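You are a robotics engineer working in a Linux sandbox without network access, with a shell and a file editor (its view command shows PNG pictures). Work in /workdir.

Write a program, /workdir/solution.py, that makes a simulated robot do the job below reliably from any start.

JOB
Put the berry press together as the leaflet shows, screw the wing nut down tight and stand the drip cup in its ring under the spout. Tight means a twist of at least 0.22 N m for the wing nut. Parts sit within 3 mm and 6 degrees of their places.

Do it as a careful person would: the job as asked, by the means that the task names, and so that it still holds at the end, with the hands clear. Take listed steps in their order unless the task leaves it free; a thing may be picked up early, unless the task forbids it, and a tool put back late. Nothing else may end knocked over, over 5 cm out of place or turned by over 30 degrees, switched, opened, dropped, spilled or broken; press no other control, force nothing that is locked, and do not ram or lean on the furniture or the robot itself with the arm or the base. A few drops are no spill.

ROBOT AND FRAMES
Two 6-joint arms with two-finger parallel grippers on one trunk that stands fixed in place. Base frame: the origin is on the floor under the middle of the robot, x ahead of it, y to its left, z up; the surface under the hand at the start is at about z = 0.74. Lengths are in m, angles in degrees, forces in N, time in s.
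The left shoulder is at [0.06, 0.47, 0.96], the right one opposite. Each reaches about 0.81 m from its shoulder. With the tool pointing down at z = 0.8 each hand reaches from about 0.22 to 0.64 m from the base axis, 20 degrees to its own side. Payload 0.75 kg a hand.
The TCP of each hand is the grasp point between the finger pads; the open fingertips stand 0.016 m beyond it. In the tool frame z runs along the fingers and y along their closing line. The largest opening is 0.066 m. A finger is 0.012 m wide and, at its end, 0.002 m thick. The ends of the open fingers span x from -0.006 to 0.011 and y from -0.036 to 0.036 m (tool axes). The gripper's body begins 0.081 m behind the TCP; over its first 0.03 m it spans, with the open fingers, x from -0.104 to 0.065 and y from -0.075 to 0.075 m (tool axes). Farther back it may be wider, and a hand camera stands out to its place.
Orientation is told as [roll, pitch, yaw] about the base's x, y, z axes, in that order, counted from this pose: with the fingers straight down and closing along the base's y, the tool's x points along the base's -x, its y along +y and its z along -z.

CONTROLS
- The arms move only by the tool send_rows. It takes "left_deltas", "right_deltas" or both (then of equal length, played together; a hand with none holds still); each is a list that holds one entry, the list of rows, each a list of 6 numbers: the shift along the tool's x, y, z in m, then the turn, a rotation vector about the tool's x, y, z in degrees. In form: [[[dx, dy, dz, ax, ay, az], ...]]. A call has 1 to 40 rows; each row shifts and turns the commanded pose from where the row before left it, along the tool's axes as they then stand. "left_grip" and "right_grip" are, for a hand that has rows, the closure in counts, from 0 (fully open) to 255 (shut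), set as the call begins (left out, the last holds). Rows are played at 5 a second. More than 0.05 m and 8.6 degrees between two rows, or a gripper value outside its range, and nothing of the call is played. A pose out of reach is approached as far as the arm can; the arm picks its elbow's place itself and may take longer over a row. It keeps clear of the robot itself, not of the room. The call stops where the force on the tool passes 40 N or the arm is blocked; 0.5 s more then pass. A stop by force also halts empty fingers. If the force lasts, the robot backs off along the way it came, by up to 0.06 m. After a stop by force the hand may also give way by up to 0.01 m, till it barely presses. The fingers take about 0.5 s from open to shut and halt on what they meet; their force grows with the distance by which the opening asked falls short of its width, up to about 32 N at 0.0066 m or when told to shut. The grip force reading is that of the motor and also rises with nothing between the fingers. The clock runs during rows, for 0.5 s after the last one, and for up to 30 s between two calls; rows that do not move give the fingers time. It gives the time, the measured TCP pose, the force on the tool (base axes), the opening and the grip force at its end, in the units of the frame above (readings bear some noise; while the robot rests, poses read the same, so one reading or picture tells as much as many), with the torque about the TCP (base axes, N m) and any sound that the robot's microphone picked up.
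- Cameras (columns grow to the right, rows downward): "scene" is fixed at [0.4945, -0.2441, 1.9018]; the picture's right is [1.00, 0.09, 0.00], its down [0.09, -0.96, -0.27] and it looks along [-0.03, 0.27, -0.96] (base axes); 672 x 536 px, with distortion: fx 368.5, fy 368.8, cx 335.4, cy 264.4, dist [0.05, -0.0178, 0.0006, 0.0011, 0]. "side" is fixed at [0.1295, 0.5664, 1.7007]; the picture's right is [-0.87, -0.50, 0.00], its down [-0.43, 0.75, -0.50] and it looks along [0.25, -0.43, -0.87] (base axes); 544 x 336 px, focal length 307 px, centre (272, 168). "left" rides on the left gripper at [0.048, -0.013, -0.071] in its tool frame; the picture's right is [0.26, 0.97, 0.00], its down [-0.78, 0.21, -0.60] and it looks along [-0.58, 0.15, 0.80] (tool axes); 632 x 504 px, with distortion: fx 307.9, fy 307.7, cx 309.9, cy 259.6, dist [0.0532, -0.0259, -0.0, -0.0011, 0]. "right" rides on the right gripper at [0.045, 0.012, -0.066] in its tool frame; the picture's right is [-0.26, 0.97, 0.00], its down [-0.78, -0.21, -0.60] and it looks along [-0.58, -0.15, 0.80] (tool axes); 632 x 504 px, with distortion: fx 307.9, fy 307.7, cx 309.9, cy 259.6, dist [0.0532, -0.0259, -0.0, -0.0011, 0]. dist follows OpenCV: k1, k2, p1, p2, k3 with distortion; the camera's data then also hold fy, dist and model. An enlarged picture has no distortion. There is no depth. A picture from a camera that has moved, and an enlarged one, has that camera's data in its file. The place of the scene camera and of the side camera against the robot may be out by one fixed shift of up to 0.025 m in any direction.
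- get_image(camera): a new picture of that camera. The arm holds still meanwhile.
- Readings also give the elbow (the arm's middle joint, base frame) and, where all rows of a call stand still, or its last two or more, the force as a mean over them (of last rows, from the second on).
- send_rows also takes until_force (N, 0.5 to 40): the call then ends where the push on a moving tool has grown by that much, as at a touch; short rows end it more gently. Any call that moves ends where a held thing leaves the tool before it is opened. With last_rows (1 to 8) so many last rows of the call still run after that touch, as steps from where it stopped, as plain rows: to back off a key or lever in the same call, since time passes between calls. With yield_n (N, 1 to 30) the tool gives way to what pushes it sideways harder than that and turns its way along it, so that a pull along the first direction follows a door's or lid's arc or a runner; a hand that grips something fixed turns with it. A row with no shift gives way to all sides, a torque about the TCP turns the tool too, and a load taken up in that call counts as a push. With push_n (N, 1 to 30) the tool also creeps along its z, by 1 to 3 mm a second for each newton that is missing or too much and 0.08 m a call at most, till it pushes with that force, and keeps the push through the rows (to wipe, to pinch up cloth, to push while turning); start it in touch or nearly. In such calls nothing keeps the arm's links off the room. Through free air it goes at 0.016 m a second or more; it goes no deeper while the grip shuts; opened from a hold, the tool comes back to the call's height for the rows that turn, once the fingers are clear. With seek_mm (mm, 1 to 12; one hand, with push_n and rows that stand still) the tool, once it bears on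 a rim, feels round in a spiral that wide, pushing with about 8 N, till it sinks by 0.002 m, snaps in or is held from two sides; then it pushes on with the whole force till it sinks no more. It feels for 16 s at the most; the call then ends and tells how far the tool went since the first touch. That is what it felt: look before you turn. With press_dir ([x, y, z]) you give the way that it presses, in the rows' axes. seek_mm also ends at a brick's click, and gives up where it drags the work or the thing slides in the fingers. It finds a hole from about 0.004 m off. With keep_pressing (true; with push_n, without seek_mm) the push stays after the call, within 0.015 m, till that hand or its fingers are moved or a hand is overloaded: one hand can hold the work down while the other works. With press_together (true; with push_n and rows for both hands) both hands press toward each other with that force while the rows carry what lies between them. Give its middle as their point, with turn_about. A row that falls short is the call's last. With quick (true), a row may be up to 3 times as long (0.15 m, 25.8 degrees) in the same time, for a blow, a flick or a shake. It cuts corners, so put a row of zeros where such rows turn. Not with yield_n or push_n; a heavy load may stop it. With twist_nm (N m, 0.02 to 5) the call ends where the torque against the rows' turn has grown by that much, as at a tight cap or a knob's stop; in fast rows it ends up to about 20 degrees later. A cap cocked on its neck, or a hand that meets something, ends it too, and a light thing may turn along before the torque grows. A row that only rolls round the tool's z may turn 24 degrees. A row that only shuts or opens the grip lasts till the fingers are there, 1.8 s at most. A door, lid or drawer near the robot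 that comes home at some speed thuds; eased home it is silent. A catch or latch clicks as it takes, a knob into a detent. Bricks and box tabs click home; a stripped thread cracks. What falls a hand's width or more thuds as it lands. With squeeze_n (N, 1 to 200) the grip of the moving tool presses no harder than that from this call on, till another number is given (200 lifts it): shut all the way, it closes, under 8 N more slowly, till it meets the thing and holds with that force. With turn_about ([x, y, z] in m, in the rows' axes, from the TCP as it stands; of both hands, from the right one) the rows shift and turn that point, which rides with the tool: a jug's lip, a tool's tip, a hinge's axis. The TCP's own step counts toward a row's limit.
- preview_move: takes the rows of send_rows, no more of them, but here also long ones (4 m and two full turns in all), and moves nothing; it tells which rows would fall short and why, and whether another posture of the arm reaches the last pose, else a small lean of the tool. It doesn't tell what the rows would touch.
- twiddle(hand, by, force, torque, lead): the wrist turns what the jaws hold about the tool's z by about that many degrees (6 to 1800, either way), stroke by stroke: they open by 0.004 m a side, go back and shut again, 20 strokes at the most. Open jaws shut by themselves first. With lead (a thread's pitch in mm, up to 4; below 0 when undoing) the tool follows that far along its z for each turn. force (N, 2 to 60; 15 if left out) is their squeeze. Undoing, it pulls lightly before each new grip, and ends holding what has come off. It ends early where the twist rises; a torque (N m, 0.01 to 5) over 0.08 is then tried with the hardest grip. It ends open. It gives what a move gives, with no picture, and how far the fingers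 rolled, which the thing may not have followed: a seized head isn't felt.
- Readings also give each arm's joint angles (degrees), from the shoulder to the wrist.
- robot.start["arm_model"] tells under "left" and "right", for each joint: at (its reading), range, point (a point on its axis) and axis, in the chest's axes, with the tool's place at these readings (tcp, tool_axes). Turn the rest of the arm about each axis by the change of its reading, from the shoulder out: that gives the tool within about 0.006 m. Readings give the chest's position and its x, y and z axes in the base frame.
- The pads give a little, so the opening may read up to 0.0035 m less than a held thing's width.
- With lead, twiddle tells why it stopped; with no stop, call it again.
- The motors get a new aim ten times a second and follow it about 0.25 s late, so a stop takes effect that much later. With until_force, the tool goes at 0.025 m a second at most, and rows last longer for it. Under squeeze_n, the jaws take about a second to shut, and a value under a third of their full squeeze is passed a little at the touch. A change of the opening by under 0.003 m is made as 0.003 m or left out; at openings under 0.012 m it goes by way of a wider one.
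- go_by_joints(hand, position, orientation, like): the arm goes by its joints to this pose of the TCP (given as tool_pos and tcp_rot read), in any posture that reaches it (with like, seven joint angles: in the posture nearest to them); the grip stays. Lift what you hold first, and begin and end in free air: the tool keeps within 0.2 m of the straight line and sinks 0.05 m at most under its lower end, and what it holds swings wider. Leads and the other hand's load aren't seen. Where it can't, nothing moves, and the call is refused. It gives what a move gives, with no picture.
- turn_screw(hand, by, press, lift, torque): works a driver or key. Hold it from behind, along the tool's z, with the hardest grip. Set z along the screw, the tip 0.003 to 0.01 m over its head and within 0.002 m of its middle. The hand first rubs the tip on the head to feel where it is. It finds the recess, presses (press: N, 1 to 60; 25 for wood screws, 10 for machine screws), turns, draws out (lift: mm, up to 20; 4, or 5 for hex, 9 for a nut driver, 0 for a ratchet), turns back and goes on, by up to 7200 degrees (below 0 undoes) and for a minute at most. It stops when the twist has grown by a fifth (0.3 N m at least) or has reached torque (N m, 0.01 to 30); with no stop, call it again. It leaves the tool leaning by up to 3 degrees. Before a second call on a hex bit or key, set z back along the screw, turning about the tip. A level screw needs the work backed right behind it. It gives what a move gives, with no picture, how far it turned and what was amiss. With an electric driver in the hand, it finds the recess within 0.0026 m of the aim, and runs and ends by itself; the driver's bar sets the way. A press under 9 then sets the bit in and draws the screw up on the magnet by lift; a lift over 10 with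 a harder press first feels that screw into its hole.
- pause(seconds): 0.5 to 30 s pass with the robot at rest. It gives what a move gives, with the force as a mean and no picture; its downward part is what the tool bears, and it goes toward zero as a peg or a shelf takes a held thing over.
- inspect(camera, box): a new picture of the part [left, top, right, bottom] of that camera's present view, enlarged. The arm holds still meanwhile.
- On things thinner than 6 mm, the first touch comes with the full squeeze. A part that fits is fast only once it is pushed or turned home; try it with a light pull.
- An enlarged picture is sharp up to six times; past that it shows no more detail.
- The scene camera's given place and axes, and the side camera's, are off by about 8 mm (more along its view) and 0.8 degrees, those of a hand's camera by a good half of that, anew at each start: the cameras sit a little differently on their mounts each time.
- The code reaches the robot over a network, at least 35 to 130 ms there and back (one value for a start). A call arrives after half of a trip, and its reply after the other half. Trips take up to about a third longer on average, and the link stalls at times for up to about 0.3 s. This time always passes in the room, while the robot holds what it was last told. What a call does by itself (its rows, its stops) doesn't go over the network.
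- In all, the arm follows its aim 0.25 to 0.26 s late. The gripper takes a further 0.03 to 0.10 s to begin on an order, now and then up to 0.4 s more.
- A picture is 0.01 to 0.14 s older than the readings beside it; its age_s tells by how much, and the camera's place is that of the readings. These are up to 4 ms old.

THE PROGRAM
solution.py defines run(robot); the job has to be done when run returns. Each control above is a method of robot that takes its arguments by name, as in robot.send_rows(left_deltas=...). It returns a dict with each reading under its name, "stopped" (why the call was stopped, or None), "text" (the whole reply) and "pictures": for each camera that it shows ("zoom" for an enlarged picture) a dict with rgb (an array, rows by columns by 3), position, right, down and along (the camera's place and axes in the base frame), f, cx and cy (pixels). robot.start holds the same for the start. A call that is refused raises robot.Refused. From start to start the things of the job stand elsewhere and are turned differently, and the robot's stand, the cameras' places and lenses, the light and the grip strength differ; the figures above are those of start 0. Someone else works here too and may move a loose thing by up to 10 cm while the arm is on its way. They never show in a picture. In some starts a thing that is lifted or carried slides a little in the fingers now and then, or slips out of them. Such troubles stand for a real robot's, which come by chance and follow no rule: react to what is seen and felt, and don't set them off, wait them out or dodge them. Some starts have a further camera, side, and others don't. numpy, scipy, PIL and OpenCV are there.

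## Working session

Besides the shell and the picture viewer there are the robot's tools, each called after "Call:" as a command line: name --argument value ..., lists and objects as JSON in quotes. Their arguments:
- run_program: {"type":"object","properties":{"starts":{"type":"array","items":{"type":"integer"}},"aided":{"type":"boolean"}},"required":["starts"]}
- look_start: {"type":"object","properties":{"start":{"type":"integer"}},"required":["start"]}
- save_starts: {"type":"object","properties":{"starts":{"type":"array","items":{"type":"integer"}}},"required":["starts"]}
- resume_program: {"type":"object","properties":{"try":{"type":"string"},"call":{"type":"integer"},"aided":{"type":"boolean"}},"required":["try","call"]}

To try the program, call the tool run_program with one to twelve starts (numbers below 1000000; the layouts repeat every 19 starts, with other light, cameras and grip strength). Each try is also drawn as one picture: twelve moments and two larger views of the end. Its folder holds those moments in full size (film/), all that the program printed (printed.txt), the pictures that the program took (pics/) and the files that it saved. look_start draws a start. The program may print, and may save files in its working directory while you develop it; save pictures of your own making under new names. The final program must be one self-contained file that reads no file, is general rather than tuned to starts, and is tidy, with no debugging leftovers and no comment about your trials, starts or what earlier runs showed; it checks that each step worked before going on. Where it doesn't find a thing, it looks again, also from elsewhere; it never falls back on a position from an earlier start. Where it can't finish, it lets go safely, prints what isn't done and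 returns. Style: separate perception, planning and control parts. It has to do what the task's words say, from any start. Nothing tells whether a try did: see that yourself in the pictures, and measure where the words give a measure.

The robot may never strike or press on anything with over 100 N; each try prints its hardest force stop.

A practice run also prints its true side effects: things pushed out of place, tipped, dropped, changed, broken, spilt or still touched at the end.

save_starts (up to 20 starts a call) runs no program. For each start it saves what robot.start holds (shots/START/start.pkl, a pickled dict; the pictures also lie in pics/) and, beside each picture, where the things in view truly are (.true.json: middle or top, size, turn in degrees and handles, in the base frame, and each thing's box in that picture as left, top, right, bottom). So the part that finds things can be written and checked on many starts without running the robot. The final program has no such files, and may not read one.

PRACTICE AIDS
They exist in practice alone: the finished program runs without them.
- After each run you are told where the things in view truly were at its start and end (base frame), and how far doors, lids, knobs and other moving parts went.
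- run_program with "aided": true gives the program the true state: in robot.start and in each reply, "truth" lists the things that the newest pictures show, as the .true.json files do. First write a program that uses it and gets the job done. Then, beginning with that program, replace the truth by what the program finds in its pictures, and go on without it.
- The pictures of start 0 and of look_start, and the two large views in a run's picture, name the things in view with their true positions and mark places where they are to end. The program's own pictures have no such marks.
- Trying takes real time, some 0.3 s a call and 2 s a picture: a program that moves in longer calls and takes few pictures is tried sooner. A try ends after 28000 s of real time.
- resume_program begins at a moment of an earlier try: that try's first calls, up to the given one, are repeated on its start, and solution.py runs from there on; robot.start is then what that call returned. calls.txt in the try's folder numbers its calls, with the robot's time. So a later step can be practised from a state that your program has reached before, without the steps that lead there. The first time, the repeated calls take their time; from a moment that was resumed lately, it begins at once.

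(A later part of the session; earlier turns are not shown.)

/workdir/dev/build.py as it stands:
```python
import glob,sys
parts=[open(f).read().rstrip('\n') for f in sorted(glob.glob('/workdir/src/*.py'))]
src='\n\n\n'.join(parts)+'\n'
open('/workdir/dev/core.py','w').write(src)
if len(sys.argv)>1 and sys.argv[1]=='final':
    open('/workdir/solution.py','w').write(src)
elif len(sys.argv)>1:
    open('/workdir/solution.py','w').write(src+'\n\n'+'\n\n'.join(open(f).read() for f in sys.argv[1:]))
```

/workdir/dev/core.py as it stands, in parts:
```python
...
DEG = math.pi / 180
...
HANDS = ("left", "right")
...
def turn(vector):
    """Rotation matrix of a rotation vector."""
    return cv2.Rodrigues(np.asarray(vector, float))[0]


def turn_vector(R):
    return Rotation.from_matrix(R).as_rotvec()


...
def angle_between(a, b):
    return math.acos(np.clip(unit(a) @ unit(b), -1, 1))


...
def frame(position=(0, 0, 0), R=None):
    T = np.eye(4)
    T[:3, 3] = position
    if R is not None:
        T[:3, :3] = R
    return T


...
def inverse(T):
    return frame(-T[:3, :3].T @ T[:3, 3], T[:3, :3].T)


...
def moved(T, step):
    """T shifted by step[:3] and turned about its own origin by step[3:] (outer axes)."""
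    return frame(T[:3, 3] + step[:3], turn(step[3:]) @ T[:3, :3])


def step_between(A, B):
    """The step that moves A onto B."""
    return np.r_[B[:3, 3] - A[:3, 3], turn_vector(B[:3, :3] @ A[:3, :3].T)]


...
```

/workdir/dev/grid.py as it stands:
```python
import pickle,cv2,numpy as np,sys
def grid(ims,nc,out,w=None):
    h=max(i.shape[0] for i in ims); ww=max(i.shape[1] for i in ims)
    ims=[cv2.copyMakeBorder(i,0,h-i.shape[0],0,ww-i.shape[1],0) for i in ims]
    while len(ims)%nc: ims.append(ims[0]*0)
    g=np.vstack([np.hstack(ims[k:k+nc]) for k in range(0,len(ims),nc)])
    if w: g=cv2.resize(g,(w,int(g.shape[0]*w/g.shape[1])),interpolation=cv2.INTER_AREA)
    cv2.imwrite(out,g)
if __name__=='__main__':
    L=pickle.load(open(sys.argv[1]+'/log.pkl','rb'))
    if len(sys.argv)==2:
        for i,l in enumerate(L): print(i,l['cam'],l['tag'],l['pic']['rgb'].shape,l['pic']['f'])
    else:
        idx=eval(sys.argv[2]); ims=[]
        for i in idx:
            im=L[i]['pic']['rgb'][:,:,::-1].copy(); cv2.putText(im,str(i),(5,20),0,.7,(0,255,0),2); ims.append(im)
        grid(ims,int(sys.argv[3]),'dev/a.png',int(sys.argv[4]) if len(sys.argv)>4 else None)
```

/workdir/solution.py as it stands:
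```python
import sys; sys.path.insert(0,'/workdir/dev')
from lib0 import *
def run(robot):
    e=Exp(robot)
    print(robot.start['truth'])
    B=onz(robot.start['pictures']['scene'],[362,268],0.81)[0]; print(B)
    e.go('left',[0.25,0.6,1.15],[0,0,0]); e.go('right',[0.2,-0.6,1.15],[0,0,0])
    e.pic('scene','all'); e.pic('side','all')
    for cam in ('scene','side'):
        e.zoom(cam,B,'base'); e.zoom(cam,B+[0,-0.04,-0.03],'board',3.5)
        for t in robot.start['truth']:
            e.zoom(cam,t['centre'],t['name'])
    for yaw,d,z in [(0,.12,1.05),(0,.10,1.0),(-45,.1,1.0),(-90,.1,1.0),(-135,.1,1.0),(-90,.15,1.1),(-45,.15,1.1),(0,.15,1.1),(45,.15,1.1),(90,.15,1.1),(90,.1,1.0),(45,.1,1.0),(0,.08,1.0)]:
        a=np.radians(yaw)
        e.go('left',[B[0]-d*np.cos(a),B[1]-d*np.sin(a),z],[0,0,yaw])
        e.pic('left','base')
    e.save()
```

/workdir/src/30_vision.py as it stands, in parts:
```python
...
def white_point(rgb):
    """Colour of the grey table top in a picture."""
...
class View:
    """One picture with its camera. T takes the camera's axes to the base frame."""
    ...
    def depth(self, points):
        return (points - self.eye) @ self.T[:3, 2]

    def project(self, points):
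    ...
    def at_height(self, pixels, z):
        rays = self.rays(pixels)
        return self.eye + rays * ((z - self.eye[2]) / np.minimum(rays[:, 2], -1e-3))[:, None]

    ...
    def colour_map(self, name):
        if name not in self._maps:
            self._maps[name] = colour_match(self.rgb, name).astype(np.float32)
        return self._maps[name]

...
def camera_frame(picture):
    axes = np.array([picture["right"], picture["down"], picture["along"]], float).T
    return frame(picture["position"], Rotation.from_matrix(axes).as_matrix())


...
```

```bash
cd /workdir; cat > src/15_kinematics.py <<'E'
TOOL_DOWN = np.diag([-1.0, 1.0, -1.0])
JOINT_READINGS = [0, 1, 3, 4, 5, 6]


def tool_frame(position, degrees):
    return frame(position, Rotation.from_euler("xyz", degrees, degrees=True).as_matrix() @ TOOL_DOWN)


class Kinematics:
    """Closed-form kinematics of one arm, measured from the robot's arm model.

    All joint angles are counted so that both arms have the same formulas.
    """

    def __init__(self, model, chest):
        points, axes = np.array(model["point"]), np.array(model["axis"])
        side = np.sign(axes[0, 2])
        self.signs = np.array([side, 1, 1, side, 1, side])
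        self.shoulder = points[1] + np.round(chest, 3)
        upper, lower = points[3] - points[1], points[5] - points[3]
        self.upper, self.lower = np.linalg.norm(upper), np.linalg.norm(lower)
        self.hand = np.linalg.norm(np.array(model["tcp"]) - points[5])
        self.bend = self.joints(model["at"])[2] - angle_between(upper, lower)
        limits = np.sort(np.array(model["range"])[JOINT_READINGS] * self.signs[:, None], axis=1) * DEG
        self.low, self.high = limits[:, 0].copy(), limits[:, 1].copy()
        self.low[2], self.low[4] = self.bend + 8 * DEG, 8 * DEG

    def joints(self, reading):
        return np.array(reading, float)[JOINT_READINGS] * self.signs * DEG

    def chain(self, q):
        """Tool pose, with a point on each joint's axis and the axes."""
        R = turn(Z * q[0])
        elbow = self.shoulder + R @ [math.sin(q[1] + self.bend), 0, math.cos(q[1] + self.bend)] * self.upper
        forearm = R @ turn(Y * (q[1] + q[2]))
        wrist = elbow + forearm[:, 2] * self.lower
        rolled = forearm @ turn(Z * q[3])
        tool = rolled @ turn(Y * q[4]) @ turn(Z * q[5])
        points = np.array([self.shoulder, self.shoulder, elbow, wrist, wrist, wrist])
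        axes = np.array([Z, R[:, 1], R[:, 1], forearm[:, 2], rolled[:, 1], tool[:, 2]])
        return frame(wrist + tool[:, 2] * self.hand, tool), points, axes

    def forward(self, q):
        return self.chain(q)[0]

    def jacobian(self, q):
        T, points, axes = self.chain(q)
        return np.c_[np.cross(axes, T[:3, 3] - points), axes].T

    def solve(self, T):
        """Joint angles (elbow up) for one pose or a stack; nan where the wrist is out of reach."""
        offset = T[..., :3, 3] - T[..., :3, 2] * self.hand - self.shoulder
        swing = np.arctan2(offset[..., 1], offset[..., 0])
        out, span = np.hypot(offset[..., 0], offset[..., 1]), np.linalg.norm(offset, axis=-1)
        cosine = (span ** 2 - self.upper ** 2 - self.lower ** 2) / (2 * self.upper * self.lower)
        fold = np.arccos(np.where(np.abs(cosine) <= 1, cosine, np.nan))
        lean = np.arctan2(out, offset[..., 2]) - np.arctan2(self.lower * np.sin(fold),
                                                             self.upper + self.lower * np.cos(fold))
        cs, ss, cp, sp = np.cos(swing), np.sin(swing), np.cos(lean + fold), np.sin(lean + fold)
        forearm = np.stack([np.stack([cs * cp, ss * cp, -sp], -1), np.stack([-ss, cs, 0 * cs], -1),
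                            np.stack([cs * sp, ss * sp, cp], -1)], -2)
        W = forearm @ T[..., :3, :3]
        return np.stack([swing, lean - self.bend, fold + self.bend, np.arctan2(W[..., 1, 2], W[..., 0, 2]),
                         np.arccos(np.clip(W[..., 2, 2], -1, 1)), np.arctan2(W[..., 2, 1], -W[..., 2, 0])], -1)

    def margin(self, q):
        """Least distance of any joint from its limit; -1 for a pose out of reach."""
        return np.nan_to_num(np.minimum(q - self.low, self.high - q).min(-1), nan=-1.0)
E
cat > dev/exp.py <<'E'
import pickle, time
class Exp:
    def __init__(s,robot):
        s.robot=robot; s.r=robot.start; s.log=[]; s.moves=[]
        s.kin={h:Kinematics(s.r['arm_model'][h],s.r['chest position']) for h in HANDS} if 'arm_model' in s.r else None
        s.cmd={h:s.pose(h) for h in HANDS}
    def pose(s,h): return tool_frame(s.r[h+'_tool_pos'],s.r[h+'_tcp_rot'])
    def q(s,h): return s.kin[h].joints(s.r[h+'_joint angles'])
    def play(s,h,poses,grip=None,hold=3,**kw):
        rr=[]
        for T in poses:
            d=inverse(s.cmd[h])@T; rr.append([float(v) for v in np.r_[d[:3,3],turn_vector(d[:3,:3])/DEG]]); s.cmd[h]=T
        rr+=[[0]*6]*hold
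        while rr:
            k={h+'_deltas':[rr[:40]]}
            if grip is not None: k[h+'_grip']=grip
            s.r=s.robot.send_rows(**k,**kw); rr=rr[40:]
        s.moves.append(dict(h=h,cmd=s.cmd[h],r={k:v for k,v in s.r.items() if k not in('pictures','text','truth')}))
        if s.r['stopped']: print('STOPPED',s.r['stopped'])
        return s.r
    def goq(s,h,q1,**kw):
        k=s.kin[h]; q0=k.solve(s.cmd[h]); n=1
        while True:
            P=[k.forward(q0+(q1-q0)*i/n) for i in range(n+1)]
            st=np.array([step_between(a,b) for a,b in zip(P,P[1:])])
            if np.linalg.norm(st[:,:3],axis=1).max()<0.04 and np.linalg.norm(st[:,3:],axis=1).max()<8*DEG: break
            n+=1
        return s.play(h,P[1:],**kw)
    def go(s,h,T,**kw): return s.goq(h,s.kin[h].solve(T),**kw)
    def line(s,h,T,step=0.02,**kw):
        A=s.cmd[h]; st=step_between(A,T); n=int(max(1,np.ceil(np.linalg.norm(st[:3])/step),np.ceil(np.linalg.norm(st[3:])/(7*DEG))))
        return s.play(h,[moved(A,st*(i+1)/n) for i in range(n)],**kw)
    def pic(s,cam,tag='',box=None):
        r=s.robot.get_image(camera=cam) if box is None else s.robot.inspect(camera=cam,box=[int(round(v)) for v in box])
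        p=list(r['pictures'].values())[0]
        s.log.append(dict(cam=cam,tag=tag,box=box,pic=p,r={k:v for k,v in s.r.items() if k not in('pictures','text')},truth=r.get('truth'),cmd=dict(s.cmd)))
        return p
    def zoom(s,cam,P,tag,z=6,c=None):
        c=c or s.robot.start['pictures'][cam]; H,W=c['rgb'].shape[:2]
        u,v=View(c,np.ones(3)).project(np.array(P,float)); w,h=W/z/2,H/z/2
        u=np.clip(u,w,W-w); v=np.clip(v,h,H-h)
        return s.pic(cam,tag,[u-w,v-h,u+w,v+h])
    def save(s): pickle.dump(s.log,open('log.pkl','wb')); pickle.dump(s.moves,open('moves.pkl','wb'))
E
cat > dev/e_cal.py <<'E'
def run(robot):
    e=Exp(robot); rng=np.random.default_rng(1)
    v=View(robot.start['pictures']['scene'],white_point(robot.start['pictures']['scene']['rgb']))
    m=(v.colour_map('red')>0.5).astype(np.uint8); n,lab,st,cen=cv2.connectedComponentsWithStats(cv2.morphologyEx(m,cv2.MORPH_CLOSE,np.ones((5,5)))); B=v.at_height(cen[1+np.argmax(st[1:,4])],0.83)[0]
    print(B)
    park={'left':np.radians([20,-25,95,0,100,0]),'right':np.radians([-20,-25,95,0,100,0])}
    for h in HANDS: e.goq(h,park[h])
    e.pic('scene','all'); e.zoom('scene',B,'base',5)
    for h in HANDS:
        k=e.kin[h]; c=robot.start['pictures'][h]; E=inverse(tool_frame(robot.start[h+'_tool_pos'],robot.start[h+'_tcp_rot']))@camera_frame(c)
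        Q=[]
        while len(Q)<30:
            p=np.array([rng.uniform(0.22,0.58),B[1]+rng.uniform(-.35,.35),rng.uniform(1.0,1.15)])
            a=rng.uniform(0,2*np.pi); T=frame(p,turn(np.array([np.cos(a),np.sin(a),0])*rng.uniform(0,50)*DEG)@turn(Z*rng.uniform(-np.pi,np.pi))@TOOL_DOWN)
            q=k.solve(T)
            if k.margin(q)<8*DEG or q[4]<25*DEG or abs(q[3])>80*DEG: continue
            v.T=T@E; v.focal=np.array([308.,308]); v.centre=np.array([310,260.]); u=v.project(B)
            if not(v.depth(B)>0.15 and 230<u[0]<400 and 90<u[1]<260 and v.depth(B)<0.42): continue
            Q.append(q)
        Q=np.array(Q); cur=k.solve(e.cmd[h]); first=True
        while len(Q):
            i=np.argmin(np.abs(Q-cur).max(1)); q=Q[i]; Q=np.delete(Q,i,0)
            low=min(k.forward(cur+(q-cur)*t)[2,3] for t in np.linspace(0,1,12))
            if low<0.99:
                mid=(cur+q)/2; mid[1]-=20*DEG; mid[2]+=10*DEG; e.goq(h,mid,hold=0)
            e.goq(h,q); cur=q
            c=e.pic(h,'base')
            if len(Q)%8==0:
                v2=View(c,np.ones(3)); e.zoom(h,B,'basezoom',2.2,c)
        e.goq(h,np.r_[cur[0],park[h][1:]]); e.goq(h,park[h])
        for g in (0,60,120,180,255,0):
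            e.play(h,[],grip=g,hold=5); e.pic(h,'fingers')
    e.save()
E
python3 dev/build.py dev/exp.py dev/e_cal.py
```

```text
(no output)
```

Call:
run_program --starts '[18,7,3]' --aided true

```text
start 18: the program ran to its end; ended at 199 s after 160 calls; force stops 0; side effects: none; picture: runs/006_start18/film.png
truly, at the start (base frame, m): sieve disc middle [0.337, -0.263, 0.759], turned -6.0 degrees; basket stave middle [0.296, 0.047, 0.779], turned -147.0 degrees; basket stave middle [0.293, 0.274, 0.787], turned 2.0 degrees; basket stave middle [0.344, 0.286, 0.787], turned 68.0 degrees; basket stave middle [0.291, 0.439, 0.787], turned 171.0 degrees; basket stave middle [0.359, 0.496, 0.779], turned 143.0 degrees; basket stave middle [0.42, 0.221, 0.787], turned 72.0 degrees; basket stave middle [0.289, 0.508, 0.779], turned 88.0 degrees; basket stave middle [0.301, 0.154, 0.779], turned -46.0 degrees; steel hoop middle [0.593, 0.341, 0.759], turned 48.0 degrees; press plate middle [0.334, -0.372, 0.778], turned -89.0 degrees; spacer block middle [0.342, -0.497, 0.745], turned -143.0 degrees; spacer block middle [0.443, -0.317, 0.753], turned -89.0 degrees; thrust washer middle [0.445, -0.395, 0.76], turned -89.0 degrees; drip cup middle [0.468, -0.555, 0.757], turned 167.0 degrees; wing nut middle [0.759, -0.33, 0.752], turned -126.0 degrees
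truly, at the end (base frame, m): sieve disc middle [0.337, -0.263, 0.759], turned -6.0 degrees; basket stave middle [0.296, 0.047, 0.779], turned -147.0 degrees; basket stave middle [0.293, 0.274, 0.787], turned 2.0 degrees; basket stave middle [0.344, 0.286, 0.787], turned 68.0 degrees; basket stave middle [0.291, 0.439, 0.787], turned 171.0 degrees; basket stave middle [0.359, 0.496, 0.779], turned 143.0 degrees; basket stave middle [0.42, 0.221, 0.787], turned 72.0 degrees; basket stave middle [0.289, 0.508, 0.779], turned 88.0 degrees; basket stave middle [0.301, 0.154, 0.779], turned -46.0 degrees; steel hoop middle [0.593, 0.341, 0.759], turned 48.0 degrees; press plate middle [0.334, -0.372, 0.778], turned -89.0 degrees; spacer block middle [0.342, -0.497, 0.745], turned -143.0 degrees; spacer block middle [0.443, -0.317, 0.753], turned -89.0 degrees; thrust washer middle [0.445, -0.395, 0.76], turned -89.0 degrees; drip cup middle [0.468, -0.555, 0.757], turned 167.0 degrees; wing nut middle [0.759, -0.33, 0.752], turned -126.0 degrees
[0.44528871 0.01813903 0.83      ]

start 7: the program ran to its end; ended at 206 s after 161 calls; force stops 0; side effects: none; picture: runs/006_start7/film.png
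truly, at the start (base frame, m): sieve disc middle [0.353, -0.328, 0.759], turned -94.0 degrees; basket stave middle [0.245, 0.394, 0.787], turned -15.0 degrees; basket stave middle [0.611, 0.143, 0.747], turned 168.0 degrees; basket stave middle [0.467, 0.424, 0.787], turned 154.0 degrees; basket stave middle [0.247, 0.031, 0.779], turned 7.0 degrees; basket stave middle [0.425, 0.289, 0.787], turned 62.0 degrees; basket stave middle [0.225, -0.028, 0.779], turned 143.0 degrees; basket stave middle [0.323, 0.104, 0.755], turned -84.0 degrees; basket stave middle [0.523, 0.07, 0.747], turned -107.0 degrees; steel hoop middle [0.568, 0.32, 0.759], turned 4.0 degrees; press plate middle [0.352, -0.505, 0.778], turned 119.0 degrees; spacer block middle [0.482, -0.315, 0.753], turned -80.0 degrees; spacer block middle [0.458, -0.406, 0.753], turned -94.0 degrees; thrust washer middle [0.452, -0.484, 0.76], turned -94.0 degrees; drip cup middle [0.588, -0.459, 0.765], turned 48.0 degrees; wing nut middle [0.591, -0.287, 0.76], turned 97.0 degrees
truly, at the end (base frame, m): sieve disc middle [0.353, -0.328, 0.759], turned -94.0 degrees; basket stave middle [0.245, 0.394, 0.787], turned -15.0 degrees; basket stave middle [0.611, 0.143, 0.747], turned 168.0 degrees; basket stave middle [0.467, 0.424, 0.787], turned 154.0 degrees; basket stave middle [0.247, 0.031, 0.779], turned 7.0 degrees; basket stave middle [0.425, 0.289, 0.787], turned 62.0 degrees; basket stave middle [0.225, -0.028, 0.779], turned 143.0 degrees; basket stave middle [0.323, 0.104, 0.755], turned -84.0 degrees; basket stave middle [0.523, 0.07, 0.747], turned -107.0 degrees; steel hoop middle [0.568, 0.32, 0.759], turned 4.0 degrees; press plate middle [0.352, -0.505, 0.778], turned 119.0 degrees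; spacer block middle [0.482, -0.315, 0.753], turned -80.0 degrees; spacer block middle [0.458, -0.406, 0.753], turned -94.0 degrees; thrust washer middle [0.452, -0.484, 0.76], turned -94.0 degrees; drip cup middle [0.588, -0.459, 0.765], turned 48.0 degrees; wing nut middle [0.591, -0.287, 0.76], turned 97.0 degrees
[ 0.39389783 -0.010871    0.83      ]

start 3: the program ran to its end; ended at 196 s after 160 calls; force stops 0; side effects: none; picture: runs/006_start3/film.png
truly, at the start (base frame, m): sieve disc middle [0.298, -0.174, 0.759], turned 177.0 degrees; basket stave middle [0.414, 0.173, 0.767], turned 90.0 degrees; basket stave middle [0.287, 0.567, 0.779], turned -4.0 degrees; basket stave middle [0.38, 0.335, 0.787], turned -84.0 degrees; basket stave middle [0.474, 0.309, 0.787], turned -2.0 degrees; basket stave middle [0.412, 0.271, 0.787], turned 76.0 degrees; basket stave middle [0.537, 0.186, 0.779], turned -82.0 degrees; basket stave middle [0.328, 0.535, 0.779], turned -95.0 degrees; basket stave middle [0.422, 0.2, 0.767], turned -90.0 degrees; steel hoop middle [0.471, 0.477, 0.758], turned -161.0 degrees; press plate middle [0.323, -0.424, 0.775], turned -5.0 degrees; spacer block middle [0.689, -0.28, 0.745], turned 84.0 degrees; spacer block middle [0.518, -0.299, 0.753], turned 156.0 degrees; thrust washer middle [0.408, -0.36, 0.76], turned -90.0 degrees; drip cup middle [0.498, -0.48, 0.757], turned -118.0 degrees; wing nut middle [0.511, -0.153, 0.76], turned -4.0 degrees
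truly, at the end (base frame, m): sieve disc middle [0.298, -0.174, 0.759], turned 177.0 degrees; basket stave middle [0.414, 0.173, 0.767], turned 90.0 degrees; basket stave middle [0.287, 0.567, 0.779], turned -4.0 degrees; basket stave middle [0.38, 0.335, 0.787], turned -84.0 degrees; basket stave middle [0.474, 0.309, 0.787], turned -2.0 degrees; basket stave middle [0.412, 0.271, 0.787], turned 76.0 degrees; basket stave middle [0.537, 0.186, 0.779], turned -82.0 degrees; basket stave middle [0.328, 0.535, 0.779], turned -95.0 degrees; basket stave middle [0.422, 0.2, 0.767], turned -90.0 degrees; steel hoop middle [0.471, 0.477, 0.758], turned -161.0 degrees; press plate middle [0.323, -0.424, 0.775], turned -5.0 degrees; spacer block middle [0.689, -0.28, 0.745], turned 84.0 degrees; spacer block middle [0.518, -0.299, 0.753], turned 156.0 degrees; thrust washer middle [0.408, -0.36, 0.76], turned -90.0 degrees; drip cup middle [0.498, -0.48, 0.757], turned -118.0 degrees; wing nut middle [0.511, -0.153, 0.76], turned -4.0 degrees
[0.37684043 0.06381393 0.83      ]
```

```bash
cd /workdir; ls runs; ls -la --time-style=full-iso runs/*/printed.txt runs/*/log.pkl runs/*/solution.py
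```

```text
002_start11
003_start18
004_start18
006_start18
006_start3
006_start7
-rw-r--r-- 1 agent agent       46 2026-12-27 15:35:15.279886216 +0000 runs/002_start11/printed.txt
-rw-r--r-- 1 agent agent      352 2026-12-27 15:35:14.290253810 +0000 runs/002_start11/solution.py
-rw-r--r-- 1 agent agent    11733 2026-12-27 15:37:16.411880776 +0000 runs/003_start18/printed.txt
-rw-r--r-- 1 agent agent     1678 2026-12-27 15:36:59.013958603 +0000 runs/003_start18/solution.py
-rw-r--r-- 1 agent agent 43644366 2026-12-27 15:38:33.847877299 +0000 runs/004_start18/log.pkl
-rw-r--r-- 1 agent agent     4758 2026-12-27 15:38:33.004718114 +0000 runs/004_start18/printed.txt
-rw-r--r-- 1 agent agent      844 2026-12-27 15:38:01.065543925 +0000 runs/004_start18/solution.py
-rw-r--r-- 1 agent agent 79108246 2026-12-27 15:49:18.383848353 +0000 runs/006_start18/log.pkl
-rw-r--r-- 1 agent agent       35 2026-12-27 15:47:33.835853048 +0000 runs/006_start18/printed.txt
-rw-r--r-- 1 agent agent    33105 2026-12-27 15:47:32.763754745 +0000 runs/006_start18/solution.py
-rw-r--r-- 1 agent agent 79108246 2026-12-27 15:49:12.383848623 +0000 runs/006_start3/log.pkl
-rw-r--r-- 1 agent agent       35 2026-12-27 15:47:32.539853107 +0000 runs/006_start3/printed.txt
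-rw-r--r-- 1 agent agent    33105 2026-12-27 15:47:31.446217168 +0000 runs/006_start3/solution.py
-rw-r--r-- 1 agent agent 79108246 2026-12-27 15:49:18.819848334 +0000 runs/006_start7/log.pkl
-rw-r--r-- 1 agent agent       38 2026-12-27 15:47:33.519853063 +0000 runs/006_start7/printed.txt
-rw-r--r-- 1 agent agent    33105 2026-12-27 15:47:32.575118362 +0000 runs/006_start7/solution.py
```

```bash
cd /workdir; df -h . | tail -1; python3 dev/grid.py runs/006_start18 | awk '{printf "%s:%s ",$1,$3}'; python3 dev/grid.py runs/006_start18 "[8,17,26,35,36,40,48,57,66]" 3
```

```text
/dev/vda        252G  2.0G   80G   3% /
0:all 1:base 2:base 3:base 4:base 5:base 6:base 7:base 8:basezoom 9:base 10:base 11:base 12:base 13:base 14:base 15:base 16:base 17:basezoom 18:base 19:base 20:base 21:base 22:base 23:base 24:base 25:base 26:basezoom 27:base 28:base 29:base 30:base 31:base 32:base 33:base 34:base 35:basezoom 36:fingers 37:fingers 38:fingers 39:fingers 40:fingers 41:fingers 42:base 43:base 44:base 45:base 46:base 47:base 48:basezoom 49:base 50:base 51:base 52:base 53:base 54:base 55:base 56:base 57:basezoom 58:base 59:base 60:base 61:base 62:base 63:base 64:base 65:base 66:basezoom 67:base 68:base 69:base 70:base 71:base 72:base 73:base 74:base 75:basezoom 76:fingers 77:fingers 78:fingers 79:fingers 80:fingers 81:fingers 
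```

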